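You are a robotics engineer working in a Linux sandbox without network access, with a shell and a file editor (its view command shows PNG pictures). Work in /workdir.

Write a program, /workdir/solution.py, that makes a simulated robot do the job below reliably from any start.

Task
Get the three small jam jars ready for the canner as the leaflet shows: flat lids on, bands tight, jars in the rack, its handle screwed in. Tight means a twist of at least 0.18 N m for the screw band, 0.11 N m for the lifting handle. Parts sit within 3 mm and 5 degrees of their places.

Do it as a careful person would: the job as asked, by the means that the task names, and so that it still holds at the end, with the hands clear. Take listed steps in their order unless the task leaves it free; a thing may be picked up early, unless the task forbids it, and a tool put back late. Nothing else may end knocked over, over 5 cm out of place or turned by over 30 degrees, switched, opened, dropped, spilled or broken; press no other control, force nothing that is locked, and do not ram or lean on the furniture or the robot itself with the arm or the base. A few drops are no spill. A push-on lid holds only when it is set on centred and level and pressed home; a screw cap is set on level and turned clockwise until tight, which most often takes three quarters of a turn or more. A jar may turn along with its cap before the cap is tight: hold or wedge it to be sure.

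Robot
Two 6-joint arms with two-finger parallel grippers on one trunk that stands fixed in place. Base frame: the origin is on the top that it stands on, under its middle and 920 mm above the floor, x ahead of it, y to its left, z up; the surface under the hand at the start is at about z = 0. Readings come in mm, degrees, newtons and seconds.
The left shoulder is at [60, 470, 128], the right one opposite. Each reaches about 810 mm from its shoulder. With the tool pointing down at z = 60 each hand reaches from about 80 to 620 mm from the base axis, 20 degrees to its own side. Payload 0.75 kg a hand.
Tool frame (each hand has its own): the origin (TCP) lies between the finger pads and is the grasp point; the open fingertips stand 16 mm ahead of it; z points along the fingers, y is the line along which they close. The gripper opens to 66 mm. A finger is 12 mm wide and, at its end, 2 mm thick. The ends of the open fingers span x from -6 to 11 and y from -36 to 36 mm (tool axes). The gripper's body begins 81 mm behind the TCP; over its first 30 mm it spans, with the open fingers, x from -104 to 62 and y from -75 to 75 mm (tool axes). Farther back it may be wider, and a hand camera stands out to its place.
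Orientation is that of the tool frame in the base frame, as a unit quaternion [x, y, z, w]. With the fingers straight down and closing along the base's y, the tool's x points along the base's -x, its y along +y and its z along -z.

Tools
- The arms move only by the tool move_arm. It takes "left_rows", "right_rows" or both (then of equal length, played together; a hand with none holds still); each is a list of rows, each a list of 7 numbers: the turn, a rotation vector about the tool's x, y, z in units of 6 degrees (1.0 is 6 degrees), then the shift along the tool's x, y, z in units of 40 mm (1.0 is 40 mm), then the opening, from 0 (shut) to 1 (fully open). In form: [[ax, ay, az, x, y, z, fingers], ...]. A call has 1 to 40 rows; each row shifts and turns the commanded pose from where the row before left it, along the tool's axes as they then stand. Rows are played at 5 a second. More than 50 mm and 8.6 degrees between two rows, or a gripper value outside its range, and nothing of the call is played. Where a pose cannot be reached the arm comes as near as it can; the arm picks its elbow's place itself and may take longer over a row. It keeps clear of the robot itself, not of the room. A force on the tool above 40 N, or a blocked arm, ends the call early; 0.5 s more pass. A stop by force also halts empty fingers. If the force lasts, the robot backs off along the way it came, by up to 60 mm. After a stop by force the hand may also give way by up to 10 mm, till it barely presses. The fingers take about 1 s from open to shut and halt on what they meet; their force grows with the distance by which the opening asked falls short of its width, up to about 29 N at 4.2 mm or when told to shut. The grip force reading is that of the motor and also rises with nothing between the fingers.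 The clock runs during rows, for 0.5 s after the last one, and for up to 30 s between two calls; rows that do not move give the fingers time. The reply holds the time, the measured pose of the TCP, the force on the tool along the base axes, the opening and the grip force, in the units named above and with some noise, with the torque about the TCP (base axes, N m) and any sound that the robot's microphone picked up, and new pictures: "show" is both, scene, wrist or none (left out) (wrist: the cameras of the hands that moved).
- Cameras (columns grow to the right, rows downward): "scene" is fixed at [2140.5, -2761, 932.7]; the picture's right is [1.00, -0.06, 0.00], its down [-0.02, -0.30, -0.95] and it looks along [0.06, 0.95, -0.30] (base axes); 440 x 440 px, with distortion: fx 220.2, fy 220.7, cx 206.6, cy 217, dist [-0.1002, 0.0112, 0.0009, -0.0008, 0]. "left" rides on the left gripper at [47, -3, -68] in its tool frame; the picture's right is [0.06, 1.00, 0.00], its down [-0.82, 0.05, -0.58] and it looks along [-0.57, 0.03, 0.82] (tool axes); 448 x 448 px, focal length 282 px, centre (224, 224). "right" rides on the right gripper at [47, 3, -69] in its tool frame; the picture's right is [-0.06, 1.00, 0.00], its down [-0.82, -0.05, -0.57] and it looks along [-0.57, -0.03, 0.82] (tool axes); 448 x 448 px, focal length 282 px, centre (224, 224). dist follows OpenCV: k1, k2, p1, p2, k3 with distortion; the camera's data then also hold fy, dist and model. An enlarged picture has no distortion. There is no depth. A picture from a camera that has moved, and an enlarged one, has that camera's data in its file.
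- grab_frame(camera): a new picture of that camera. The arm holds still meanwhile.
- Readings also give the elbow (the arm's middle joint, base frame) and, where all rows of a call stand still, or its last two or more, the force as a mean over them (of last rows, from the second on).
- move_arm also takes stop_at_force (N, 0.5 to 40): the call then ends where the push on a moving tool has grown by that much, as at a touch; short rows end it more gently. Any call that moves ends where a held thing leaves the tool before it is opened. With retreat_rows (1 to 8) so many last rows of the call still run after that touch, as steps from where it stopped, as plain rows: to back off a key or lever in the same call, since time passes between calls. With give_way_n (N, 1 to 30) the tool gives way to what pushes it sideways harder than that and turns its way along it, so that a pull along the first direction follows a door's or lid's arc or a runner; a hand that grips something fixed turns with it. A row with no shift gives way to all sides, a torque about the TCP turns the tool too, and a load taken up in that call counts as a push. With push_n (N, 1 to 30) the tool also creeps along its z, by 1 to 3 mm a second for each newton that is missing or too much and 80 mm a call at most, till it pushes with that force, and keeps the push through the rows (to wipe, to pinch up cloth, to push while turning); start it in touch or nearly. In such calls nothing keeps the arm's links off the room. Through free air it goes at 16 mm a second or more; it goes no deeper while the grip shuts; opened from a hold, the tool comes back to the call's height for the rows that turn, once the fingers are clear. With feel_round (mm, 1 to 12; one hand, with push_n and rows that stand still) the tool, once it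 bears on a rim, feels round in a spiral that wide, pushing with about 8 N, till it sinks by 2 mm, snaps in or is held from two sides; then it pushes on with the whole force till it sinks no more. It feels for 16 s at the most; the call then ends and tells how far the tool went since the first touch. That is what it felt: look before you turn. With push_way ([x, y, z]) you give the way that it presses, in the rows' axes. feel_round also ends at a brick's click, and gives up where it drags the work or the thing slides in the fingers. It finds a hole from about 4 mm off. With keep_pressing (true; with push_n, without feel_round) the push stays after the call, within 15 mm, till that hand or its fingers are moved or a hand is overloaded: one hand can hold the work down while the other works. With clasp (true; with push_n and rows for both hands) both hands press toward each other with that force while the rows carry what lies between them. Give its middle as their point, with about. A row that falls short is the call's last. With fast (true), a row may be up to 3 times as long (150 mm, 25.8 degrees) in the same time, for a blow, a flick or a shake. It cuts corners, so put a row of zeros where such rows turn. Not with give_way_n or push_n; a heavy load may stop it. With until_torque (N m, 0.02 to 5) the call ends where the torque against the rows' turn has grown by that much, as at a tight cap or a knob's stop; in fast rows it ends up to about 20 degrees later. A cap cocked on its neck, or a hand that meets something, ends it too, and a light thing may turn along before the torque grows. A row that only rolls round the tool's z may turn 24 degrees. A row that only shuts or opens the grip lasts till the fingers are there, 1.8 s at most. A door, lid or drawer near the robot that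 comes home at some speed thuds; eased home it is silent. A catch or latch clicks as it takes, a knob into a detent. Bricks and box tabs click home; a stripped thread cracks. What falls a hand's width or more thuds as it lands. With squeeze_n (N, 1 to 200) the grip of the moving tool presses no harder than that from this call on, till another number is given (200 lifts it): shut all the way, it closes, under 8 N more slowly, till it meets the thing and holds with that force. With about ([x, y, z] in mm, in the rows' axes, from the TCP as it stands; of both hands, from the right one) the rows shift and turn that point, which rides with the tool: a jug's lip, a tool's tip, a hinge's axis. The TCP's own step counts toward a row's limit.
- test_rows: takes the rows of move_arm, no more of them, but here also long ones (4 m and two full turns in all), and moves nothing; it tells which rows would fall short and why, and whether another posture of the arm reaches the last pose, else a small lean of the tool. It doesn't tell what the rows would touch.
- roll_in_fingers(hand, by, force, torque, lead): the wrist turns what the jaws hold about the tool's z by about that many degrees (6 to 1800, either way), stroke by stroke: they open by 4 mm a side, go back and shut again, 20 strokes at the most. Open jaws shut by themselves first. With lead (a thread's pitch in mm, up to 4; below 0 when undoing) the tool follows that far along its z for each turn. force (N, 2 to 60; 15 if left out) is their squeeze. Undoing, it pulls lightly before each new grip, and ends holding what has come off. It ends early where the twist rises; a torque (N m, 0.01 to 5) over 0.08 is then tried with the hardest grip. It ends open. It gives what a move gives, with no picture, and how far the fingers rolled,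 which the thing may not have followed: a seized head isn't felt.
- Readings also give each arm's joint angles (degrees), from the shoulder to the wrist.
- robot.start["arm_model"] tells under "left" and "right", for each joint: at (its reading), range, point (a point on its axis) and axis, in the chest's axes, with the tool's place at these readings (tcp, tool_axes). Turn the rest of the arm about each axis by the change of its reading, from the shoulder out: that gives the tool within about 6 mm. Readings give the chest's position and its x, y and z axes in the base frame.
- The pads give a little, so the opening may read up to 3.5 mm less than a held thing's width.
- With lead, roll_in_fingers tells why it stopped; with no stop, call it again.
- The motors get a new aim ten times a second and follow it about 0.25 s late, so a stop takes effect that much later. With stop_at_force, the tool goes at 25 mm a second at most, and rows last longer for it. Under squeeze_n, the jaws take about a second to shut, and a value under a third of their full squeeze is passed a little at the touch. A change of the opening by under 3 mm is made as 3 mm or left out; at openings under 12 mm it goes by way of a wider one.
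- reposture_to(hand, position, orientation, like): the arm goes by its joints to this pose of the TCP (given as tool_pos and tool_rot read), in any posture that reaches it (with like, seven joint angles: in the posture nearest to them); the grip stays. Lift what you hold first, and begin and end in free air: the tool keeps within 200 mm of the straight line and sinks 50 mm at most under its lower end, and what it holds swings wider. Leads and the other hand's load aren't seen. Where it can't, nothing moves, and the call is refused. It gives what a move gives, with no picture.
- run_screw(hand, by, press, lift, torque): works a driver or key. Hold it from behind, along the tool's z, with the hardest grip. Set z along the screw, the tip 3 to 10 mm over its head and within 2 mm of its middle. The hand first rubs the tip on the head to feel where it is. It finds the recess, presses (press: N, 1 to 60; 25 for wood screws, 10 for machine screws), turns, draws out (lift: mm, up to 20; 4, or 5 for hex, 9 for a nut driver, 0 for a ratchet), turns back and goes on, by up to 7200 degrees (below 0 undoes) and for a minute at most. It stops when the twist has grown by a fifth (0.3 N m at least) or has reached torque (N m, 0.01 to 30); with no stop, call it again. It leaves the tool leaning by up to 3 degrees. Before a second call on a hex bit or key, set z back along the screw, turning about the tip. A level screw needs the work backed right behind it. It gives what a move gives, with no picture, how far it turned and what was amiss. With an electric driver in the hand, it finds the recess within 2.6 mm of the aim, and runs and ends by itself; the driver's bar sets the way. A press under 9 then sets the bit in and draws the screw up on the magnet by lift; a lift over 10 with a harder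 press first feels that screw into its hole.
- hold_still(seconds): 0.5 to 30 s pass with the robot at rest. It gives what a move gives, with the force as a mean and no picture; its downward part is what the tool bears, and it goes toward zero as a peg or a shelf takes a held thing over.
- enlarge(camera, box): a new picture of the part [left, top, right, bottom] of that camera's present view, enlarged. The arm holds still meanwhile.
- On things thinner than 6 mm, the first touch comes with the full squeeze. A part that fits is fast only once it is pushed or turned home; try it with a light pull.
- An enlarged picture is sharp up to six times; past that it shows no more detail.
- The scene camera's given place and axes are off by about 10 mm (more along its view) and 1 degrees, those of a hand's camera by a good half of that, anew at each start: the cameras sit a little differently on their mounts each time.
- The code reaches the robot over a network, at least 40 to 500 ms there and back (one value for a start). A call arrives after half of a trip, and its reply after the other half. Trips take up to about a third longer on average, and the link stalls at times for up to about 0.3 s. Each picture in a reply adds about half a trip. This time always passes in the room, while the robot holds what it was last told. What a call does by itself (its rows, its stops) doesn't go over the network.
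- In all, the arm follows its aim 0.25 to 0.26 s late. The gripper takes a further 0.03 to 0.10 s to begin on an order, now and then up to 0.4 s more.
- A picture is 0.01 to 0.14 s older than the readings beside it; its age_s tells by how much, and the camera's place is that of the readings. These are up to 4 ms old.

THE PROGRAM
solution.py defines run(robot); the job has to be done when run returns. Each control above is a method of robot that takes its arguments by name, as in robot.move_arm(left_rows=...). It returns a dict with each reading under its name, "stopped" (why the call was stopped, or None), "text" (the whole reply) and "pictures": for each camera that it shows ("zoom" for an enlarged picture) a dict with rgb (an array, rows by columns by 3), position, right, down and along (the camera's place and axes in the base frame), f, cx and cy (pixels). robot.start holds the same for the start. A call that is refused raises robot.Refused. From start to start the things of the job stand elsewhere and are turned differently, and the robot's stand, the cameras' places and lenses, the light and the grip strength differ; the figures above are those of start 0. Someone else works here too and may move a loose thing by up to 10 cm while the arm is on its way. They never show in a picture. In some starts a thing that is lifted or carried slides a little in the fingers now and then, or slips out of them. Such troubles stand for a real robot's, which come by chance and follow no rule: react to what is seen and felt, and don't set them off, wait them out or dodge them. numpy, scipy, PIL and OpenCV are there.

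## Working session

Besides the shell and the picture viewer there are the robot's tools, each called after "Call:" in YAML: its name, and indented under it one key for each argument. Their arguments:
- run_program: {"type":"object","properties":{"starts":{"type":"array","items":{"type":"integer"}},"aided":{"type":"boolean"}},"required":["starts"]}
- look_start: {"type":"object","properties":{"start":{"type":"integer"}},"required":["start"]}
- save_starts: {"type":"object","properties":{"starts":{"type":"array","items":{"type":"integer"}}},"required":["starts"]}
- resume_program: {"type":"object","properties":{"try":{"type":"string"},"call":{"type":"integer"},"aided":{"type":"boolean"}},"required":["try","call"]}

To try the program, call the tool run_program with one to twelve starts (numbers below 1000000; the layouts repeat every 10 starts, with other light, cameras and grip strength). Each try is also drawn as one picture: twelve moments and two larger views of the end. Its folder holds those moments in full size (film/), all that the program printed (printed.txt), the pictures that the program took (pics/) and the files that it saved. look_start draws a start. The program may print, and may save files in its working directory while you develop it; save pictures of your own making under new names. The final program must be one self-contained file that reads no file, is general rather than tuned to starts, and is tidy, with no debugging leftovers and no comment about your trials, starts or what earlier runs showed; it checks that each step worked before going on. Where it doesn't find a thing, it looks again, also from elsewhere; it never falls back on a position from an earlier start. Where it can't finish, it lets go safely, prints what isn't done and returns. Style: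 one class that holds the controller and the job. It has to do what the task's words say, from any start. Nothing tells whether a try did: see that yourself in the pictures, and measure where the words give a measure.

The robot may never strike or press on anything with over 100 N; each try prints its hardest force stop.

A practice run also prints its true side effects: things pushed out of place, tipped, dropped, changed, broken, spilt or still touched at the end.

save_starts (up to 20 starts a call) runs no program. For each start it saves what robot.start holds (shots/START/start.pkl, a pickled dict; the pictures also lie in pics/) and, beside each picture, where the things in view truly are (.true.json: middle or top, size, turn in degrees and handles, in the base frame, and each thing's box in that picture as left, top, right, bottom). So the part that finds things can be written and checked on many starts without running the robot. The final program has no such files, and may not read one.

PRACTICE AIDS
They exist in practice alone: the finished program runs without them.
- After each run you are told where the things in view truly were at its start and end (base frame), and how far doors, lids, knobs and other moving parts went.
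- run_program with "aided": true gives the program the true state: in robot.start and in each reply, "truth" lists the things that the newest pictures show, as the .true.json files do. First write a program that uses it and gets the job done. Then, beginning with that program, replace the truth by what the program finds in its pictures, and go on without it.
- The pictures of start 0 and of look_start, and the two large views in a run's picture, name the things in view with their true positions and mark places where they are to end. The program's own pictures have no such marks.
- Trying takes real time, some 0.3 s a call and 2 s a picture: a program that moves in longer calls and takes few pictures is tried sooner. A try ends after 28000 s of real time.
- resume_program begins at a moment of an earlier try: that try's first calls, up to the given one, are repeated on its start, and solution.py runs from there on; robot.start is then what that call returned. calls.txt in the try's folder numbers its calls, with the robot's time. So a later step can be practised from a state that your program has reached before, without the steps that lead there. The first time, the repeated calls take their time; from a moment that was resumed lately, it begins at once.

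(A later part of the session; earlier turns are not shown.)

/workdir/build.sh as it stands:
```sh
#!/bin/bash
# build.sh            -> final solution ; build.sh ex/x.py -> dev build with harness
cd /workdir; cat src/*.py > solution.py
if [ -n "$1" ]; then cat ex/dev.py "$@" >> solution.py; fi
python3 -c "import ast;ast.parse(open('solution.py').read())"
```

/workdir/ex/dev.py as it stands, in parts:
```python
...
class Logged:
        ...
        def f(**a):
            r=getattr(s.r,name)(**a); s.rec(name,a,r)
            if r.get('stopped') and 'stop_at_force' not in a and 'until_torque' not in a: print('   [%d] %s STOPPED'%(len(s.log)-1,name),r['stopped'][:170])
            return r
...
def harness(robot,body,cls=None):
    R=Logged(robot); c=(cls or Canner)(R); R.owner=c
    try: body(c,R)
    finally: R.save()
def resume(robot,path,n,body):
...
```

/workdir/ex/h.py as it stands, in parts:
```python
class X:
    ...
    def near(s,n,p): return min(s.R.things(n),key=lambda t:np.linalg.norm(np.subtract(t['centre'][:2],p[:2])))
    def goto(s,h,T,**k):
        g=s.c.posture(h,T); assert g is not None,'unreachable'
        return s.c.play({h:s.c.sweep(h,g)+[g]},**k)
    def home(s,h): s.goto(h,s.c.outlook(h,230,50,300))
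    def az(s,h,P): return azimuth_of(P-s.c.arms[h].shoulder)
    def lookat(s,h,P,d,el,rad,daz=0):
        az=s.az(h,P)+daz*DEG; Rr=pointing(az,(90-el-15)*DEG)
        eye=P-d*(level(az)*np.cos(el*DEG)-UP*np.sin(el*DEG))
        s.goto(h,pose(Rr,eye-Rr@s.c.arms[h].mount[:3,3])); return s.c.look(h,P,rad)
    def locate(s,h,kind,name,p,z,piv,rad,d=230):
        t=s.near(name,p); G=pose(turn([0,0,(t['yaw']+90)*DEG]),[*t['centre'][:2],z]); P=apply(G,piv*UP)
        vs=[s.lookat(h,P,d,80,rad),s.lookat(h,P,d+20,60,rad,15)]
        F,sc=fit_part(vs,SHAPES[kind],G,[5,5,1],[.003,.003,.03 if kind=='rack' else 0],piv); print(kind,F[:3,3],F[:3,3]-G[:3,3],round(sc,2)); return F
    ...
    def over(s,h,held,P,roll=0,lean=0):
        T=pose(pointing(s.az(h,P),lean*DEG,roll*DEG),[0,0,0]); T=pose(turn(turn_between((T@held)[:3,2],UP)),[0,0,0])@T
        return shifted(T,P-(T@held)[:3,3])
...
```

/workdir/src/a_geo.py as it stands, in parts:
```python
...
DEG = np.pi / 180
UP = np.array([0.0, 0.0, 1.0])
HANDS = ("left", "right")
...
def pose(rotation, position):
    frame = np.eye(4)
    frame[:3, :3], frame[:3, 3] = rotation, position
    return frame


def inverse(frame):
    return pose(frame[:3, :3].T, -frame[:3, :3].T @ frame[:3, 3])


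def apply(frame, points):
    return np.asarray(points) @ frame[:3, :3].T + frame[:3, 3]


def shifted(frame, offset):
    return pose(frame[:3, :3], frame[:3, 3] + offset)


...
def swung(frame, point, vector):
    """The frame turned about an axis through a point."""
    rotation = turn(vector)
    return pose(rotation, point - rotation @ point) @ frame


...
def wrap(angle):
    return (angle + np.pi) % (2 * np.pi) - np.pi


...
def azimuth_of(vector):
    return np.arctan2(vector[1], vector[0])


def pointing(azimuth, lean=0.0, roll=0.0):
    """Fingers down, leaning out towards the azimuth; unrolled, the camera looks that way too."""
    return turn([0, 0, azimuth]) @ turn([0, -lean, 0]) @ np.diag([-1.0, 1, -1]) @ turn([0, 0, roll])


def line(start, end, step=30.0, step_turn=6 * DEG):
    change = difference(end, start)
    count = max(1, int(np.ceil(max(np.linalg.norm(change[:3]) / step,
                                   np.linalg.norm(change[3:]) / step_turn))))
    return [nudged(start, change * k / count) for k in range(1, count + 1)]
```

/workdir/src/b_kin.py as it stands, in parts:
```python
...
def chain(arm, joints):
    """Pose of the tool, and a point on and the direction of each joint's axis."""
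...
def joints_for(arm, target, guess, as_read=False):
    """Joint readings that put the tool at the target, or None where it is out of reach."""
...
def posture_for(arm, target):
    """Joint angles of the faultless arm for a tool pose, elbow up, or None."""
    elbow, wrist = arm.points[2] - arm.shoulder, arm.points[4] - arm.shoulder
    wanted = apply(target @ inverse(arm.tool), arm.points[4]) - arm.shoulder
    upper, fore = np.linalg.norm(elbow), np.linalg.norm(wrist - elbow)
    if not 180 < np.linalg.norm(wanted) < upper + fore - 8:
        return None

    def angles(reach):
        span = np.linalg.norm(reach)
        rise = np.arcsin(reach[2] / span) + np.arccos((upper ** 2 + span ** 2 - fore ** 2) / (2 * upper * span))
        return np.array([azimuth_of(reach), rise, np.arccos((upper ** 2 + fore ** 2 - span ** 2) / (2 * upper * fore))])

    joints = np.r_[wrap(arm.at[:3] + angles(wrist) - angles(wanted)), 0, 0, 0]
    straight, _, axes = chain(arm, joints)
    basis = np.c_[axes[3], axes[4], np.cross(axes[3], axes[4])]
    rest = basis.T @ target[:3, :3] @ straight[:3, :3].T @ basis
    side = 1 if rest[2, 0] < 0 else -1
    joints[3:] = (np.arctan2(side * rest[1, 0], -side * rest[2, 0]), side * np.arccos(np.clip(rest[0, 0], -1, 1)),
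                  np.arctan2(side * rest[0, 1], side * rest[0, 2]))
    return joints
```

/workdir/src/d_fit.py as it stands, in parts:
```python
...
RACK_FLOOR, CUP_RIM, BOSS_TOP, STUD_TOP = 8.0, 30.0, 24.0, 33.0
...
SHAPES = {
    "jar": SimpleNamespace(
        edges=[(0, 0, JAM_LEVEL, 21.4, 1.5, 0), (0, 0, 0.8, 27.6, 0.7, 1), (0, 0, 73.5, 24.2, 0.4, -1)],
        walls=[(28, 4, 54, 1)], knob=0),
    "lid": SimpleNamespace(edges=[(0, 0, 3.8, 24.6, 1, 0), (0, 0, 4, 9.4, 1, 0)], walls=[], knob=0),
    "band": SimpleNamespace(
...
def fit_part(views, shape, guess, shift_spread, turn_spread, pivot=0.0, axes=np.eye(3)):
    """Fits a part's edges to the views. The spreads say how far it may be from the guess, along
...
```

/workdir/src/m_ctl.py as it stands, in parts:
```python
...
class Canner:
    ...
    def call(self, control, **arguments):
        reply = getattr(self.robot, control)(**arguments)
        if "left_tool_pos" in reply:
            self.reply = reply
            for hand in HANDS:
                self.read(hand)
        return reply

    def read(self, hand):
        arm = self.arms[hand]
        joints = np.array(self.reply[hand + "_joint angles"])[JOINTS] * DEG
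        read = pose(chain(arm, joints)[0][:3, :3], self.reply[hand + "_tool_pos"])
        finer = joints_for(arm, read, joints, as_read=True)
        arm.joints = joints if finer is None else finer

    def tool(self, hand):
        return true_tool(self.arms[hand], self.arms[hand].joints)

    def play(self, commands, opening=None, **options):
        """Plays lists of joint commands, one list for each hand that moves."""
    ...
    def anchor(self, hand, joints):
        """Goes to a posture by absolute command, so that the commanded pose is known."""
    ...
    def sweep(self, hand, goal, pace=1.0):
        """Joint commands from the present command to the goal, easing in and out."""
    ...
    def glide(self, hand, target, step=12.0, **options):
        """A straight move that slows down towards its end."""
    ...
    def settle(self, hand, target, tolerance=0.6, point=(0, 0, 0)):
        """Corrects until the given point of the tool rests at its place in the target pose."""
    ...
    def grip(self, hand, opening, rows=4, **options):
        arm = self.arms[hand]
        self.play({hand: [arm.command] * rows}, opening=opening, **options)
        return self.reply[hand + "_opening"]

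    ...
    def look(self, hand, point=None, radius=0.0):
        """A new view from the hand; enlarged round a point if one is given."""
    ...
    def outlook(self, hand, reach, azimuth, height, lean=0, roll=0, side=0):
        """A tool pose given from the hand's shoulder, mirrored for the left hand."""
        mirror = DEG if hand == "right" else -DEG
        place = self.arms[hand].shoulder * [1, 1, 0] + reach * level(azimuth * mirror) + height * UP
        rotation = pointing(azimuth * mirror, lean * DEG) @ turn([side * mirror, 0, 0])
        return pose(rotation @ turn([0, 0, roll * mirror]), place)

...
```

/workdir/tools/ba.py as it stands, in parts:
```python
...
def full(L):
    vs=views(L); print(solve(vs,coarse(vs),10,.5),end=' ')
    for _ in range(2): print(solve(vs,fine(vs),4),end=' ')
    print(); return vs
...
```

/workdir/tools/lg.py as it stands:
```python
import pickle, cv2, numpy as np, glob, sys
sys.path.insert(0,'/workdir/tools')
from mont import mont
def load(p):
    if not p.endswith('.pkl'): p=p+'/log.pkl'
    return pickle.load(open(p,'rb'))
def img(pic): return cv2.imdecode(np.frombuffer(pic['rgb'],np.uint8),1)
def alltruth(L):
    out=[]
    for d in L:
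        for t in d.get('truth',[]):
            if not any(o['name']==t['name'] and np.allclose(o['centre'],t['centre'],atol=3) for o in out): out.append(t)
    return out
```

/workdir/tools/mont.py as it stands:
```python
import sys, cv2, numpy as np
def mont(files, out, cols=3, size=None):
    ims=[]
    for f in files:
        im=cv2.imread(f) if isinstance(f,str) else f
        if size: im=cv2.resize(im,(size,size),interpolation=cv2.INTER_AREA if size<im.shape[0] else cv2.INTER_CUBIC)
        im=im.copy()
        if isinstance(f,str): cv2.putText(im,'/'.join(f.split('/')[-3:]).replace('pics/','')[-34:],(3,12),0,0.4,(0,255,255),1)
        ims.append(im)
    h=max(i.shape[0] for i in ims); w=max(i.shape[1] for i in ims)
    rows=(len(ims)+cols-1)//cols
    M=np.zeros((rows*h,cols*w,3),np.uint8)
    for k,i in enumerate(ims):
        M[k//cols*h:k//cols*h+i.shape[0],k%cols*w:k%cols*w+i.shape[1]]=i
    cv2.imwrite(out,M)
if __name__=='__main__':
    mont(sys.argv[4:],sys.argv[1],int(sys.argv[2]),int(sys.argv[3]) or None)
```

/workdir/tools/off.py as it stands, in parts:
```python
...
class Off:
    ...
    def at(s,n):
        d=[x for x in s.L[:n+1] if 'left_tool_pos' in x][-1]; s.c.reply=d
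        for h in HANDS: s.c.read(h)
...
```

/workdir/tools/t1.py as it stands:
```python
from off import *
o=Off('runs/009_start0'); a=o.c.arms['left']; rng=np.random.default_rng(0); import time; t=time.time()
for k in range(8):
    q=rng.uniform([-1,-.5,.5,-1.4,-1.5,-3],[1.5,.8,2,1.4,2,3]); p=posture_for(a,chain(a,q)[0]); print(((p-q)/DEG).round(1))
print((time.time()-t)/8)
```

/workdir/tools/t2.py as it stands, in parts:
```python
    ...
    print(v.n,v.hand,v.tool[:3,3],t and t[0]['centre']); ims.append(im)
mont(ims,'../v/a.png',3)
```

View /workdir/v/a.png

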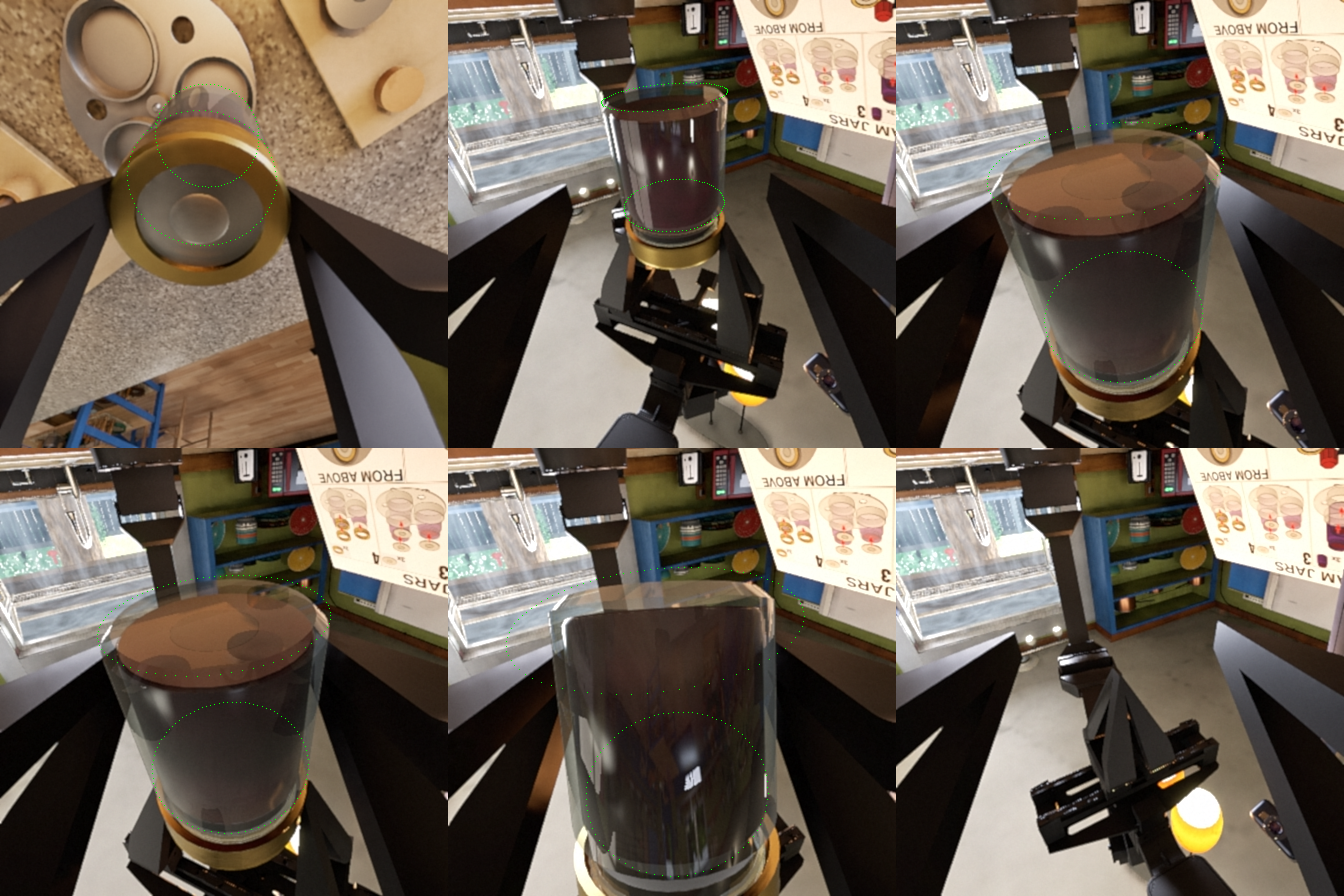

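```bash
cd /workdir && tail -1 runs/012_start0/calls.txt && cat > ex/x10.py <<'E'
def body(c,R):
    x=X(c,R); h='right'; a=c.arms[h]
    c.play({'left':c.sweep('left',joints_for(c.arms['left'],shifted(c.tool('left'),150*UP),c.arms['left'].joints))},opening=66); x.home('left')
    def tr(): return [(t['name'].split()[-1],t['centre'],t['yaw'],t['tilt']) for t in R.truth if t['name'] in('lifting handle','canning rack')]
    def rep(t):
        r=c.reply; T=c.tool(h); print(t,T[:3,3].round(1),'F',np.round(r[h+'_ft_force']),'Mz',r[h+'_moment'][2],'q6 %.0f'%(a.joints[5]/DEG),r[h+'_opening'],*tr())
    def down():
        T,P,A=chain(a,a.joints); lev=np.cross(A,T[:3,3]-P)[:,2]; return -lev/(lev@lev)
    rack=x.locate(h,'rack','canning rack',[150,0],0,20,95,260)
    t=x.near('lifting handle',[145,-188]); G=pose(np.eye(3),[141,-189,10]); P=apply(G,90*UP)
    vs=[x.lookat(h,P,220,60,70),x.lookat(h,P,220,50,70,40),x.lookat(h,P,220,50,70,-25)]
    F,sc=fit_part(vs,SHAPES['handle'],G,[4,4,1],[.03,.03,0],30); print('handle',F[:3,3],F[:2,2]/DEG,sc,tr())
    T=pose(pointing(x.az(h,P),0,-60*DEG),apply(F,116*UP)); x.goto(h,shifted(T,70*UP),opening=50); c.glide(h,shifted(T,35*UP)); c.settle(h,shifted(T,35*UP)); c.glide(h,T,8); c.settle(h,T); c.look(h); c.grip(h,0); rep('gripped')
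    held=inverse(c.tool(h))@F; c.glide(h,shifted(T,100*UP)); c.look(h); c.look(h,apply(c.tool(h)@held,30*UP),40); rep('lifted')
    S=apply(rack,BOSS_TOP*UP); T=x.over(h,held,S,-100); x.goto(h,shifted(T,80*UP)); c.glide(h,shifted(T,16*UP)); print(c.settle(h,shifted(T,16*UP),.4,held[:3,3])); rep('hover'); print(S,apply(c.tool(h),held[:3,3]),held[:3,2])
    c.look(h); c.look(h,S+12*UP,25); x.lookat('left',S+12*UP,230,45,30,-25); x.home('left')
    c.glide(h,shifted(T,4*UP),2); rep('down'); c.glide(h,shifted(T,-1*UP),2); rep('down'); c.look(h,S+12*UP,25)
    c.grip(h,50); c.call('hold_still',seconds=2); rep('released'); c.look(h)
    T=c.tool(h); c.grip(h,0); rep('again')
    for s in range(5):
        for k in range(4):
            q=a.command; e=-np.eye(6)[5]*DEG*50+down()*.5; r=c.play({h:[q+e*(i+1)/12 for i in range(12)]},until_torque=.15); rep(' turn')
            if r['stopped']: print(r['stopped']); break
        if r['stopped']: break
        T=c.tool(h); c.grip(h,50); T=swung(T,T[:3,3],200*DEG*UP); q=a.command+np.eye(6)[5]*200*DEG; c.play({h:c.sweep(h,q)}); c.settle(h,T); c.grip(h,0); a.command=a.command+down()*2
    for k in range(8):
        q=a.command; e=-np.eye(6)[5]*DEG*1; c.play({h:[q+e]*3}); rep('  tw')
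        if c.reply[h+'_moment'][2]>.4: break
    c.grip(h,50); c.look(h)
def run(robot): resume(robot,'012_start0',190,body)
E
./build.sh ex/h.py ex/x10.py
```

```text
191 330.5 s move_arm
```

Call:
resume_program:
  try: "runs/012_start0"
  call: 190
  aided: true

```text
start 0: the program ran to its end; ended at 412 s after 61 calls; force stops 0; side effects: none; picture: runs/016_start0/film.png
truly, at the start (base frame, mm): canning rack middle [157.0, -18.0, 17.0], turned 93.0 degrees; small jam jar middle [327.0, -220.0, 38.0], turned -46.0 degrees; small jam jar middle [20.0, -191.0, 38.0], turned 45.0 degrees; small jam jar middle [158.0, -287.0, 48.0], turned 97.0 degrees; jam board middle [187.0, -243.0, 20.0], turned 97.0 degrees; band board middle [166.0, 200.0, 12.0], turned 96.0 degrees
truly, at the end (base frame, mm): canning rack middle [158.0, -19.0, 17.0], turned 98.0 degrees; small jam jar middle [177.0, 24.0, 46.0], turned -34.0 degrees; flat lid middle [177.0, 24.0, 84.0], turned 58.0 degrees; small jam jar middle [20.0, -191.0, 38.0], turned 45.0 degrees; small jam jar middle [158.0, -287.0, 48.0], turned 97.0 degrees; flat lid middle [87.0, 142.0, 26.0], turned 96.0 degrees; screw band middle [177.0, 24.0, 81.0], turned -44.0 degrees; lifting handle middle [157.0, -19.0, 93.0], turned 153.0 degrees; band board middle [166.0, 200.0, 12.0], turned 96.0 degrees; jam board middle [187.0, -243.0, 20.0], turned 97.0 degrees; canning rack leaflet middle [-184.0, 146.0, 133.0], turned 91.0 degrees
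F [ 1.  1. -1.] Mz 0.02 q6 -63 30.4 ('rack', [157.0, -18.0, 17.0], 93.0, 0) ('handle', [144.0, -188.0, 75.0], 97.0, 0)
lifted [ 142.  -190.4  225.6] F [-0.  1. -4.] Mz -0.02 q6 -62 30.4 ('rack', [157.0, -18.0, 17.0], 93.0, 0) ('handle', [144.0, -188.0, 174.0], 97.0, 0)
2.487505452082205
hover [153.5 -20.9 156.5] F [ 0. -2. -4.] Mz -0.01 q6 -102 30.4 ('rack', [157.0, -18.0, 17.0], 93.0, 0) ('handle', [156.0, -19.0, 105.0], 142.0, 0)
[153.15 -20.2   23.93] [152.73 -20.82  39.46] [ 0.    0.01 -1.  ]
down [154.1 -20.4 144.4] F [ 0. -1.  6.] Mz 0.0 q6 -102 30.4 ('rack', [157.0, -18.0, 17.0], 93.0, 0) ('handle', [157.0, -18.0, 93.0], 142.0, 0)
down [154.2 -20.2 144.3] F [ 1.  2. 17.] Mz 0.02 q6 -102 30.4 ('rack', [157.0, -18.0, 17.0], 93.0, 0) ('handle', [157.0, -18.0, 93.0], 142.0, 0)
released [154.1 -20.6 139.1] F [-0. -2.  1.] Mz 0.01 q6 -102 49.4 ('rack', [157.0, -18.0, 17.0], 93.0, 0) ('handle', [157.0, -18.0, 93.0], 142.0, 0)
again [154.  -20.5 139. ] F [-1. -3.  3.] Mz -0.02 q6 -102 29.1 ('rack', [157.0, -18.0, 17.0], 93.0, 0) ('handle', [157.0, -19.0, 93.0], 142.0, 0)
 turn [154.2 -20.7 139. ] F [1. 4. 5.] Mz 0.12 q6 -106 29.1 ('rack', [157.0, -19.0, 17.0], 96.0, 0) ('handle', [157.0, -19.0, 93.0], 145.0, 0)
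stopped in row 3 (right hand): the torque grew by the amount asked; the commanded pose is now the measured one
  tw [154.1 -20.7 139. ] F [-1.  0. -1.] Mz -0.04 q6 -105 29.1 ('rack', [157.0, -19.0, 17.0], 96.0, 0) ('handle', [157.0, -19.0, 93.0], 145.0, 0)
  tw [154.1 -20.7 138.9] F [0. 5. 5.] Mz -0.08 q6 -106 29.1 ('rack', [157.0, -19.0, 17.0], 96.0, 0) ('handle', [157.0, -19.0, 93.0], 146.0, 0)
  tw [154.2 -20.7 138.9] F [-0. -3. -3.] Mz -0.09 q6 -108 29.1 ('rack', [157.0, -19.0, 17.0], 96.0, 0) ('handle', [157.0, -19.0, 93.0], 148.0, 0)
  tw [154.2 -20.7 139. ] F [-2. -2. -1.] Mz -0.27 q6 -108 29.1 ('rack', [157.0, -19.0, 17.0], 96.0, 0) ('handle', [157.0, -19.0, 93.0], 148.0, 0)
  tw [154.3 -20.8 138.9] F [1. 2. 1.] Mz -0.34 q6 -108 29.1 ('rack', [157.0, -19.0, 17.0], 96.0, 0) ('handle', [157.0, -19.0, 93.0], 148.0, 0)
  tw [154.6 -20.6 139. ] F [-0. -4. -2.] Mz -0.04 q6 -110 29.1 ('rack', [158.0, -19.0, 17.0], 98.0, 0) ('handle', [157.0, -19.0, 93.0], 150.0, 0)
  tw [154.4 -20.6 139. ] F [-0. -2. -3.] Mz -0.04 q6 -112 29.1 ('rack', [158.0, -19.0, 17.0], 98.0, 0) ('handle', [157.0, -19.0, 93.0], 151.0, 0)
  tw [154.3 -20.6 138.9] F [1. 3. 2.] Mz -0.01 q6 -113 29.1 ('rack', [158.0, -19.0, 17.0], 98.0, 0) ('handle', [157.0, -19.0, 93.0], 153.0, 0)
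```

```bash
cd /workdir && cat runs/016_start0/printed.txt | sed "s/'rack', //; s/'handle', /H/; s/\.0\b//g" | cut -c1-190
```

```text
rack [153.13 -20.19  -0.07] [-3.87 -2.19 -0.07] 0.6
handle [ 142.43 -189.58   10.4 ] [ 0.05 -0.2 ] 0.7204003629143657 [([157, -18, 17], 93, 0), (H[145, -188, 75], 97, 0)]
gripped [ 142.6 -190.7  127.4] F [ 1.  1. -1.] Mz 0.02 q6 -63 30.4 ([157, -18, 17], 93, 0) (H[144, -188, 75], 97, 0)
lifted [ 142.  -190.4  225.6] F [-0.  1. -4.] Mz -0.02 q6 -62 30.4 ([157, -18, 17], 93, 0) (H[144, -188, 174], 97, 0)
2.487505452082205
hover [153.5 -20.9 156.5] F [ 0. -2. -4.] Mz -0.01 q6 -102 30.4 ([157, -18, 17], 93, 0) (H[156, -19, 105], 142, 0)
[153.15 -20.2   23.93] [152.73 -20.82  39.46] [ 0.    0.01 -1.  ]
down [154.1 -20.4 144.4] F [ 0. -1.  6.] Mz 0 q6 -102 30.4 ([157, -18, 17], 93, 0) (H[157, -18, 93], 142, 0)
down [154.2 -20.2 144.3] F [ 1.  2. 17.] Mz 0.02 q6 -102 30.4 ([157, -18, 17], 93, 0) (H[157, -18, 93], 142, 0)
released [154.1 -20.6 139.1] F [-0. -2.  1.] Mz 0.01 q6 -102 49.4 ([157, -18, 17], 93, 0) (H[157, -18, 93], 142, 0)
again [154.  -20.5 139. ] F [-1. -3.  3.] Mz -0.02 q6 -102 29.1 ([157, -18, 17], 93, 0) (H[157, -19, 93], 142, 0)
 turn [154.2 -20.7 139. ] F [1. 4. 5.] Mz 0.12 q6 -106 29.1 ([157, -19, 17], 96, 0) (H[157, -19, 93], 145, 0)
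stopped in row 3 (right hand): the torque grew by the amount asked; the commanded pose is now the measured one
  tw [154.1 -20.7 139. ] F [-1.  0. -1.] Mz -0.04 q6 -105 29.1 ([157, -19, 17], 96, 0) (H[157, -19, 93], 145, 0)
  tw [154.1 -20.7 138.9] F [0. 5. 5.] Mz -0.08 q6 -106 29.1 ([157, -19, 17], 96, 0) (H[157, -19, 93], 146, 0)
  tw [154.2 -20.7 138.9] F [-0. -3. -3.] Mz -0.09 q6 -108 29.1 ([157, -19, 17], 96, 0) (H[157, -19, 93], 148, 0)
  tw [154.2 -20.7 139. ] F [-2. -2. -1.] Mz -0.27 q6 -108 29.1 ([157, -19, 17], 96, 0) (H[157, -19, 93], 148, 0)
  tw [154.3 -20.8 138.9] F [1. 2. 1.] Mz -0.34 q6 -108 29.1 ([157, -19, 17], 96, 0) (H[157, -19, 93], 148, 0)
  tw [154.6 -20.6 139. ] F [-0. -4. -2.] Mz -0.04 q6 -110 29.1 ([158, -19, 17], 98, 0) (H[157, -19, 93], 150, 0)
  tw [154.4 -20.6 139. ] F [-0. -2. -3.] Mz -0.04 q6 -112 29.1 ([158, -19, 17], 98, 0) (H[157, -19, 93], 151, 0)
  tw [154.3 -20.6 138.9] F [1. 3. 2.] Mz -0.01 q6 -113 29.1 ([158, -19, 17], 98, 0) (H[157, -19, 93], 153, 0)
```

```bash
cd /workdir && python3 - <<'E'
s=open('src/b_kin.py').read()
s=s.replace('''    straight, _, axes = chain(arm, joints)
''','''    joints[0] = wrap(arm.at[0] + arm.axes[0, 2] * (azimuth_of(wanted) - azimuth_of(wrist)))
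    straight, _, axes = chain(arm, joints)
''').replace("np.arctan2(side * rest[0, 1], side * rest[0, 2]))","np.arctan2(side * rest[0, 1], side * rest[0, 2]) * np.sign(axes[3] @ axes[5]))")
open('src/b_kin.py','w').write(s)
E
cd tools; sed -i "s/arms\['left'\]/arms['right']/" t1.py; python3 t1.py | head -4; python3 -c "
from lg import *
L=load('runs/016_start0'); print(L[0]['arm_model']['right']['axis'],L[0]['arm_model']['right']['range'])
print([(d['n'],d['call']) for d in L if d['call']=='hold_still' or 'until_torque' in d['args']])"
cd .. && cat > ex/x11.py <<'E'
def body(c,R):
    x=X(c,R); h='right'; a=c.arms[h]; cw=np.eye(6)[5]*DEG*np.sign(a.axes[5]@a.tool[:3,2])
    def tr(): return [(t['centre'][2],t['yaw'],t['tilt']) for t in R.truth if t['name'] in('lifting handle','canning rack')]
    def rep(t):
        r=c.reply; T=c.tool(h); print(t,T[:3,3].round(1),'F',np.round(r[h+'_ft_force']),'Mz',r[h+'_moment'][2],'q6 %.0f'%(a.joints[5]/DEG),r[h+'_opening'],*tr())
    def down():
        T,P,A=chain(a,a.joints); lev=np.cross(A,T[:3,3]-P)[:,2]; return -lev/(lev@lev)
    rep('start')
    for s in range(8):
        for k in range(2):
            q=a.command; e=cw*100+down()*.6; r=c.play({h:[q+e*(i+1)/25 for i in range(25)]},until_torque=.12); rep(' turn')
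            if r['stopped']: print(r['stopped']); break
        if r['stopped']: break
        T=c.tool(h); c.grip(h,50); T=swung(T,T[:3,3],200*DEG*UP); q=a.command-cw*200; c.play({h:c.sweep(h,q)}); c.settle(h,T); c.grip(h,0); a.command=a.command+down()*2
    for p in (0,4,4):
      a.command=a.command+down()*p if 0 else a.command; q=a.command+down()*p; c.play({h:[q]*2})
      for k in range(4):
        q=a.command; c.play({h:[q+cw*.7]*3}); rep('  tw %d'%p)
        if c.reply[h+'_moment'][2]>.4: break
    c.grip(h,50); c.look(h)
def run(robot): resume(robot,'016_start0',NN,body)
E
N=$(cd tools; python3 -c "
from lg import *
L=load('runs/016_start0'); print([d['n'] for d in L if 'until_torque' in d['args']][0]-1)"); echo $N; sed -i "s/NN/$N/" ex/x11.py; ./build.sh ex/h.py ex/x11.py
```

```text
[-0.  -0.   0.1 -0.  -0.   0.1]
[-0. -0.  0. -0.  0. -0.]
[ 0. -0.  0. -0. -0.  0.]
[-0. -0.  0. -0. -0.  0.]
[[0.0, 0.0, 1.0], [0.0019, 1.0, 0.0], [0.0, 0.0, 0.0], [0.0019, 1.0, 0.0], [0.996, -0.0019, -0.0896], [0.0022, 1.0, 0.0029], [-0.01, 0.0029, -0.9999]] [[-175.0, 175.0], [-104.0, 70.0], [0.0, 0.0], [2.0, 178.0], [-175.0, 175.0], [-105.0, 126.0], [-175.0, 175.0]]
[(238, 'hold_still'), (241, 'move_arm')]
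240
```

Call:
resume_program:
  try: "runs/016_start0"
  call: 240
  aided: true

```text
start 0: the program ran to its end; ended at 631 s after 93 calls; force stops 0; side effects: none; picture: runs/017_start0/film.png
truly, at the start (base frame, mm): canning rack middle [157.0, -18.0, 17.0], turned 93.0 degrees; small jam jar middle [327.0, -220.0, 38.0], turned -46.0 degrees; small jam jar middle [20.0, -191.0, 38.0], turned 45.0 degrees; small jam jar middle [158.0, -287.0, 48.0], turned 97.0 degrees; jam board middle [187.0, -243.0, 20.0], turned 97.0 degrees; band board middle [166.0, 200.0, 12.0], turned 96.0 degrees
truly, at the end (base frame, mm): canning rack middle [152.0, -21.0, 17.0], turned 79.0 degrees; small jam jar middle [184.0, 15.0, 46.0], turned -52.0 degrees; flat lid middle [184.0, 14.0, 84.0], turned 40.0 degrees; small jam jar middle [20.0, -191.0, 38.0], turned 45.0 degrees; small jam jar middle [158.0, -287.0, 48.0], turned 97.0 degrees; flat lid middle [87.0, 142.0, 26.0], turned 96.0 degrees; screw band middle [184.0, 15.0, 81.0], turned -62.0 degrees; screw band middle [197.0, 326.0, 13.0], turned 17.0 degrees; screw band middle [-19.0, 265.0, 8.0], turned 78.0 degrees; lifting handle middle [152.0, -21.0, 89.0], turned 130.0 degrees; band board middle [166.0, 200.0, 12.0], turned 96.0 degrees; jam board middle [187.0, -243.0, 20.0], turned 97.0 degrees; canning rack leaflet middle [-184.0, 146.0, 133.0], turned 91.0 degrees
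.1 (17.0, 92.0, 0) (92.0, -58.0, 0)
 turn [153.6 -20.6 139. ] F [-1. -4. -3.] Mz 0.05 q6 -3 29.1 (17.0, 92.0, 1) (93.0, -157.0, 1)
 turn [152.8 -21.2 139.5] F [-1. -3. -4.] Mz 0.02 q6 97 29.1 (18.0, 85.0, 1) (93.0, 102.0, 1)
 turn [150.8 -22.3 138. ] F [ 0. -2.  3.] Mz 0.02 q6 -3 29.4 (17.0, 85.0, 0) (91.0, 2.0, 0)
 turn [150.  -21.6 137.6] F [-1.  2.  2.] Mz 0.11 q6 97 29.4 (17.0, 85.0, 0) (91.0, -98.0, 0)
 turn [151.4 -18.4 140.2] F [-1. -1.  1.] Mz 0.08 q6 -4 30.2 (18.0, 82.0, 1) (92.0, 163.0, 1)
 turn [151.  -18.6 138.5] F [-3. -5.  1.] Mz 0.03 q6 96 29.6 (17.0, 79.0, 1) (91.0, 62.0, 1)
 turn [149.3 -22.1 136.2] F [ 0. -3. -0.] Mz 0.03 q6 -3 29.4 (17.0, 79.0, 0) (90.0, -38.0, 0)
 turn [148.5 -21.3 135.6] F [ 0. -1.  0.] Mz -0.01 q6 97 29.4 (17.0, 79.0, 0) (90.0, -138.0, 0)
 turn [149.9 -22.7 133.6] F [1. 1. 2.] Mz 0.02 q6 -5 28.9 (17.0, 80.0, 0) (90.0, 122.0, 0)
 turn [150.7 -23.7 133.7] F [-0. -7.  1.] Mz 0.0 q6 95 28.9 (17.0, 79.0, 0) (90.0, 22.0, 0)
 turn [149.1 -25.1 134. ] F [-1. -4.  6.] Mz 0.04 q6 -4 29.1 (17.0, 80.0, 0) (89.0, -77.0, 0)
 turn [148.5 -22.8 133.4] F [-1.  2.  2.] Mz 0.06 q6 96 29.1 (17.0, 80.0, 0) (89.0, -178.0, 0)
 turn [148.5 -21.4 135.4] F [0. 3. 3.] Mz -0.15 q6 -58 29.6 (17.0, 79.0, 0) (89.0, 136.0, 0)
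stopped in row 13 (right hand): the torque grew by the amount asked; the commanded pose is now the measured one
  tw 0 [148.4 -21.5 135.4] F [2. 4. 5.] Mz -0.01 q6 -58 29.6 (17.0, 79.0, 0) (89.0, 136.0, 0)
  tw 0 [148.4 -21.5 135.4] F [ 0. -3. -4.] Mz 0.08 q6 -58 29.6 (17.0, 79.0, 0) (89.0, 136.0, 0)
  tw 0 [148.4 -21.5 135.3] F [-2. -5. -3.] Mz 0.18 q6 -58 29.6 (17.0, 79.0, 0) (89.0, 136.0, 0)
  tw 0 [148.4 -21.5 135.3] F [0. 0. 0.] Mz 0.18 q6 -57 29.6 (17.0, 79.0, 0) (89.0, 135.0, 0)
  tw 4 [148.5 -21.5 135.3] F [0. 1. 3.] Mz 0.22 q6 -56 29.6 (17.0, 79.0, 0) (89.0, 135.0, 0)
  tw 4 [148.5 -21.5 135.3] F [1. 2. 2.] Mz 0.21 q6 -56 29.6 (17.0, 79.0, 0) (89.0, 134.0, 0)
  tw 4 [148.4 -21.5 135.3] F [-0. -3.  2.] Mz 0.23 q6 -54 29.6 (17.0, 79.0, 0) (89.0, 133.0, 0)
  tw 4 [148.5 -21.4 135.3] F [-2. -4. -0.] Mz 0.22 q6 -54 29.6 (17.0, 79.0, 0) (89.0, 133.0, 0)
  tw 4 [148.5 -21.4 135.2] F [1. 1. 7.] Mz 0.24 q6 -53 29.6 (17.0, 79.0, 0) (89.0, 132.0, 0)
  tw 4 [148.5 -21.4 135.2] F [-1. -2.  6.] Mz 0.18 q6 -53 29.6 (17.0, 79.0, 0) (89.0, 131.0, 0)
  tw 4 [148.5 -21.4 135.2] F [2. 4. 8.] Mz 0.27 q6 -52 29.6 (17.0, 79.0, 0) (89.0, 131.0, 0)
  tw 4 [148.5 -21.4 135.2] F [-0. -1.  4.] Mz 0.24 q6 -51 29.6 (17.0, 79.0, 0) (89.0, 130.0, 0)
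```

```bash
cd /workdir
cat > ex/x12.py <<'E'
def body(c,R):
    x=X(c,R); h='right'; a=c.arms[h]; cw=np.eye(6)[5]*DEG*np.sign(a.axes[5]@a.tool[:3,2])
    def tr(): return [t['yaw'] for t in R.truth if t['name'] in('lifting handle','canning rack')]
    def rep(t):
        r=c.reply; print(t,'F%.0f'%r[h+'_ft_force'][2],'Mz',r[h+'_moment'][2],'lag %.1f'%((a.command-a.joints)[5]/DEG),'q6 %.0f'%(a.joints[5]/DEG),r[h+'_opening'],*tr(),[l for l in r['text'].split('\n') if not l.startswith(('left','right','chest','time','truth'))])
    def down():
        T,P,A=chain(a,a.joints); lev=np.cross(A,T[:3,3]-P)[:,2]; return -lev/(lev@lev)
    q=a.command+down()*3; c.play({h:[q]*2})
    for k in range(22):
        q=a.command; c.play({h:[q+cw*2,q+cw*4,q+cw*4]}); rep('')
    c.grip(h,50); c.look(h)
def run(robot): resume(robot,'017_start0',NN,body)
E
N=$(cd tools; python3 -c "
from lg import *
L=load('runs/017_start0'); print(len(L)-3)"); echo $N; sed -i "s/NN/$N/" ex/x12.py; ./build.sh ex/h.py ex/x12.py
```

```text
331
```

Call:
resume_program:
  try: "runs/017_start0"
  call: 331
  aided: true

```text
start 0: the program ran to its end; ended at 659 s after 25 calls; force stops 0; side effects: none; picture: runs/018_start0/film.png
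truly, at the start (base frame, mm): canning rack middle [157.0, -18.0, 17.0], turned 93.0 degrees; small jam jar middle [327.0, -220.0, 38.0], turned -46.0 degrees; small jam jar middle [20.0, -191.0, 38.0], turned 45.0 degrees; small jam jar middle [158.0, -287.0, 48.0], turned 97.0 degrees; jam board middle [187.0, -243.0, 20.0], turned 97.0 degrees; band board middle [166.0, 200.0, 12.0], turned 96.0 degrees
truly, at the end (base frame, mm): canning rack middle [150.0, -22.0, 17.0], turned 17.0 degrees; small jam jar middle [197.0, -32.0, 46.0], turned -111.0 degrees; flat lid middle [197.0, -32.0, 84.0], turned -20.0 degrees; small jam jar middle [20.0, -191.0, 38.0], turned 45.0 degrees; flat lid middle [171.0, 151.0, 26.0], turned 96.0 degrees; small jam jar middle [158.0, -287.0, 48.0], turned 97.0 degrees; flat lid middle [87.0, 142.0, 26.0], turned 96.0 degrees; screw band middle [197.0, -32.0, 81.0], turned -121.0 degrees; screw band middle [197.0, 326.0, 13.0], turned 17.0 degrees; lifting handle middle [150.0, -22.0, 89.0], turned 66.0 degrees; band board middle [166.0, 200.0, 12.0], turned 96.0 degrees; jam board middle [187.0, -243.0, 20.0], turned 97.0 degrees; canning rack leaflet middle [-184.0, 146.0, 133.0], turned 91.0 degrees
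 F10 Mz 0.7 lag 3.5 q6 -49 29.6 79.0 128.0 []
 F8 Mz 0.67 lag 3.9 q6 -45 29.6 77.0 126.0 []
 F8 Mz 0.7 lag 4.0 q6 -41 29.4 75.0 124.0 []
 F4 Mz 0.61 lag 3.5 q6 -37 29.1 74.0 122.0 []
 F10 Mz 0.73 lag 3.8 q6 -33 28.9 71.0 120.0 []
 F8 Mz 0.65 lag 3.6 q6 -29 29.1 70.0 119.0 []
 F7 Mz 0.68 lag 3.3 q6 -24 29.1 66.0 115.0 []
 F6 Mz 0.77 lag 4.3 q6 -21 29.1 64.0 113.0 []
 F7 Mz 0.69 lag 3.9 q6 -17 29.1 60.0 109.0 []
 F9 Mz 0.84 lag 4.4 q6 -14 29.1 58.0 107.0 []
 F7 Mz 0.7 lag 4.0 q6 -9 29.1 54.0 103.0 []
 F8 Mz 0.74 lag 4.1 q6 -5 29.1 51.0 100.0 []
 F7 Mz 0.62 lag 3.2 q6 -0 28.9 47.0 96.0 []
 F1 Mz 0.55 lag 3.7 q6 3 28.9 43.0 92.0 []
 F5 Mz 0.61 lag 3.4 q6 7 28.9 40.0 89.0 []
 F3 Mz 0.55 lag 3.1 q6 12 28.9 36.0 85.0 []
 F2 Mz 0.6 lag 3.3 q6 15 28.9 33.0 82.0 []
 F8 Mz 0.65 lag 3.6 q6 19 28.9 30.0 78.0 []
 F10 Mz 0.73 lag 3.9 q6 23 28.9 27.0 75.0 []
 F5 Mz 0.54 lag 3.2 q6 28 28.6 23.0 72.0 []
 F10 Mz 0.73 lag 4.1 q6 31 28.6 21.0 70.0 []
 F3 Mz 0.55 lag 3.1 q6 36 28.6 17.0 66.0 []
```

```bash
cd /workdir/tools
cat > creep.py <<'E'
from off import *
o=Off('runs/017_start0'); L=o.L
def seq(h,a,b,step=1):
    for n in range(a,b,step):
        d=L[n]
        if 'left_tool_pos' not in d: continue
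        o.at(n); A=o.c.arms[h]; print(n,d['time_s'],h+'_rows' in d['args'] and len(d['args'][h+'_rows']),'q',(A.joints/DEG).round(2),'lag',((L[n+1]['before'][h]-A.joints)/DEG).round(2),d[h+'_ft_force'])
n0=[d['n'] for d in L[:100] if 'right_rows' in d['args']][-1]
seq('right',n0,n0+12); seq('right',n0+12,n0+100,20)
print()
seq('right',218,231)
E
python3 creep.py
```

```text
50 103.5 13 q [ 47.2  -21.52  98.81   6.6  104.01  -2.3 ] lag [-0.27 -1.29  0.05 -0.14  0.19  0.12] [3.4, 5.0, 3.5]
51 106.5 False q [ 47.1  -21.61  98.94   6.6  104.07  -2.3 ] lag [-0.18 -1.2  -0.08 -0.14  0.13  0.12] [2.3, 4.2, 2.8]
53 108.4 False q [ 47.08 -21.59  98.95   6.6  104.14  -2.31] lag [-0.16 -1.22 -0.08 -0.14  0.06  0.13] [1.7, 2.5, 2.5]
55 110.7 False q [ 47.14 -21.65  99.01   6.5  104.14  -2.27] lag [-0.21 -1.16 -0.14 -0.04  0.06  0.09] [2.7, 2.8, 1.7]
57 112.5 False q [ 47.12 -21.68  98.99   6.5  104.18  -2.28] lag [-0.2  -1.13 -0.13 -0.04  0.02  0.1 ] [2.4, 2.5, 1.0]
59 114.3 False q [ 47.09 -21.71  99.02   6.5  104.19  -2.31] lag [-0.17 -1.11 -0.15 -0.04  0.01  0.13] [1.1, 2.6, 1.3]
60 116.7 False q [ 47.09 -21.75  99.03   6.5  104.22  -2.31] lag [-0.17 -1.06 -0.17 -0.04 -0.02  0.13] [1.3, 2.6, 0.8]
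61 117.7 False q [ 47.07 -21.77  99.04   6.5  104.22  -2.32] lag [-0.15 -1.05 -0.18 -0.04 -0.03  0.14] [2.5, 2.2, 1.0]
62 118.7 False q [ 47.07 -21.77  99.05   6.5  104.22  -2.22] lag [-0.15 -1.04 -0.18 -0.04 -0.02  0.04] [1.6, 2.5, 0.9]
82 148.5 False q [ 47.02 -22.09  99.11   6.5  104.28  -2.28] lag [-0.09 -0.72 -0.24 -0.04 -0.08  0.1 ] [0.9, 1.6, -0.2]
122 212.8 False q [ 46.95 -22.32  99.15   6.5  104.28  -2.25] lag [-0.03 -0.49 -0.28 -0.04 -0.08  0.07] [-0.3, 0.1, 0.6]
142 252.1 False q [ 46.96 -22.4   99.17   6.5  104.23  -2.25] lag [-0.03 -0.41 -0.31 -0.03 -0.03  0.07] [-0.2, 0.2, -0.4]

220 372.8 10 q [  75.37   20.52   64.55    6.2    96.22 -101.53] lag [ 0.3  -0.1  -1.36 -0.19  0.61 -0.28] [-3.3, -8.9, -4.7]
221 375.2 9 q [  75.67   20.51   76.05    6.     84.44 -101.84] lag [ 0.17 -0.18 -0.52 -0.19 -0.02  0.03] [0.5, 0.8, 1.8]
222 376.2 2 q [  75.71   20.51   76.03    6.     84.46 -101.79] lag [ 0.13 -1.75 -1.54 -0.17  0.46  0.29] [1.0, 2.2, -3.0]
223 377.2 2 q [  75.62   20.57   75.38    6.     84.65 -101.78] lag [ 0.04 -1.88 -1.08 -0.15  0.32  0.3 ] [-0.2, -1.5, -4.2]
224 378.2 2 q [  75.7    20.57   75.61    5.9    84.72 -101.79] lag [ 0.14 -1.88 -0.27 -0.04 -0.24  0.33] [2.3, 7.9, 1.2]
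225 379.2 2 q [  75.54   20.46   75.52    6.4    84.33 -101.47] lag [ 0.14 -1.86 -1.17 -0.28  0.16  0.03] [0.5, -0.8, -3.5]
226 380.1 2 q [  75.71   20.5    75.34    5.9    84.56 -101.58] lag [ 0.11 -1.93 -1.01 -0.09  0.38 -0.23] [-0.3, -0.9, -4.2]
227 381.1 2 q [  75.69   20.42   75.86    6.1    84.52 -102.1 ] lag [ 0.06 -1.85 -0.59 -0.17  0.43  0.21] [2.2, 7.3, 0.0]
228 382.1 2 q [  75.65   20.45   75.47    6.1    84.68 -101.84] lag [ 0.09 -1.9  -1.08 -0.23  0.26  0.27] [0.0, -1.8, -4.4]
```

```bash
cd /workdir && cat > ex/x13.py <<'E'
def body(c,R):
    for h in HANDS:
        a=c.arms[h]; T=c.outlook(h,480,55,230); c.anchor(h,posture_for(a,T))
    base={h:c.arms[h].command.copy() for h in HANDS}; amp=np.array([.5,1.5,1,.6,.6,.6])*DEG
    seq=list(np.arange(1,16)*.1)+list(1.5-np.arange(1,31)*.1)+list(-1.5+np.arange(1,11)*.3)
    for s in seq:
        c.play({h:[base[h]+amp*s]*2 for h in HANDS})
def run(robot): harness(robot,body)
E
./build.sh ex/x13.py
```

```text
(no output)
```

Call:
run_program:
  starts: [0]
  aided: true

```text
start 0: the program crashed; ended at 2 s after 2 calls; force stops 0; side effects: none; picture: runs/019_start0/film.png
truly, at the start (base frame, mm): canning rack middle [157.0, -18.0, 17.0], turned 93.0 degrees; small jam jar middle [327.0, -220.0, 38.0], turned -46.0 degrees; small jam jar middle [20.0, -191.0, 38.0], turned 45.0 degrees; small jam jar middle [158.0, -287.0, 48.0], turned 97.0 degrees; jam board middle [187.0, -243.0, 20.0], turned 97.0 degrees; band board middle [166.0, 200.0, 12.0], turned 96.0 degrees
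truly, at the end (base frame, mm): canning rack middle [157.0, -18.0, 17.0], turned 93.0 degrees; small jam jar middle [327.0, -220.0, 38.0], turned -46.0 degrees; small jam jar middle [20.0, -191.0, 38.0], turned 45.0 degrees; small jam jar middle [158.0, -287.0, 48.0], turned 97.0 degrees; band board middle [166.0, 200.0, 12.0], turned 96.0 degrees; jam board middle [187.0, -243.0, 20.0], turned 97.0 degrees
Traceback (most recent call last):
  File "solution.py", line 814, in run
    def run(robot): harness(robot,body)
                    ~~~~~~~^^^^^^^^^^^^
  File "solution.py", line 795, in harness
    try: body(c,R)
         ~~~~^^^^^
  File "solution.py", line 809, in body
    a=c.arms[h]; T=c.outlook(h,480,55,230); c.anchor(h,posture_for(a,T))
                                            ~~~~~~~~^^^^^^^^^^^^^^^^^^^^
  File "solution.py", line 632, in anchor
    self.call("reposture_to", hand=hand, position=frame[:3, 3].tolist(),
    ~~~~~~~~~^^^^^^^^^^^^^^^^^^^^^^^^^^^^^^^^^^^^^^^^^^^^^^^^^^^^^^^^^^^
  File "solution.py", line 587, in call
    reply = getattr(self.robot, control)(**arguments)
  File "solution.py", line 782, in f
    r=getattr(s.r,name)(**a); s.rec(name,a,r)
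Refused: it found no way there; nothing moved
```

```bash
cd /workdir/tools && cat > stair.py <<'E'
from off import *
o=Off('runs/019_start0'); L=o.L; im=np.full((700,1500,3),255,np.uint8)
for r,h in enumerate(HANDS):
    C=[];Q=[]
    for n in range(2,len(L)-1):
        o.at(n); C.append(L[n+1]['before'][h]); Q.append(o.c.arms[h].joints)
    C=np.array(C)/DEG; Q=np.array(Q)/DEG; Q-=C[0]; C-=C[0].copy()
    for j in range(5):
        s=130/np.abs(C[:,j]).max(); f=lambda c,q:(int(150+300*j+c*s),int(175+350*r-q*s))
        cv2.line(im,f(-130/s,-130/s),f(130/s,130/s),(200,200,200))
        for k in range(len(C)):
            col=(255,0,0) if k<16 else (0,0,255) if k<46 else (0,160,0)
            cv2.circle(im,f(C[k,j],Q[k,j]),2,col,-1)
            if k: cv2.line(im,f(C[k-1,j],Q[k-1,j]),f(C[k,j],Q[k,j]),col)
        cv2.putText(im,'j%d +-%.2f'%(j,130/s),(20+300*j,20+350*r),0,.5,(0,0,0))
cv2.imwrite('../v/a.png',im)
E
python3 stair.py
```

```text
Traceback (most recent call last):
  File "/workdir/tools/stair.py", line 7, in <module>
    C=np.array(C)/DEG; Q=np.array(Q)/DEG; Q-=C[0]; C-=C[0].copy()
                                             ~^^^
IndexError: index 0 is out of bounds for axis 0 with size 0
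```

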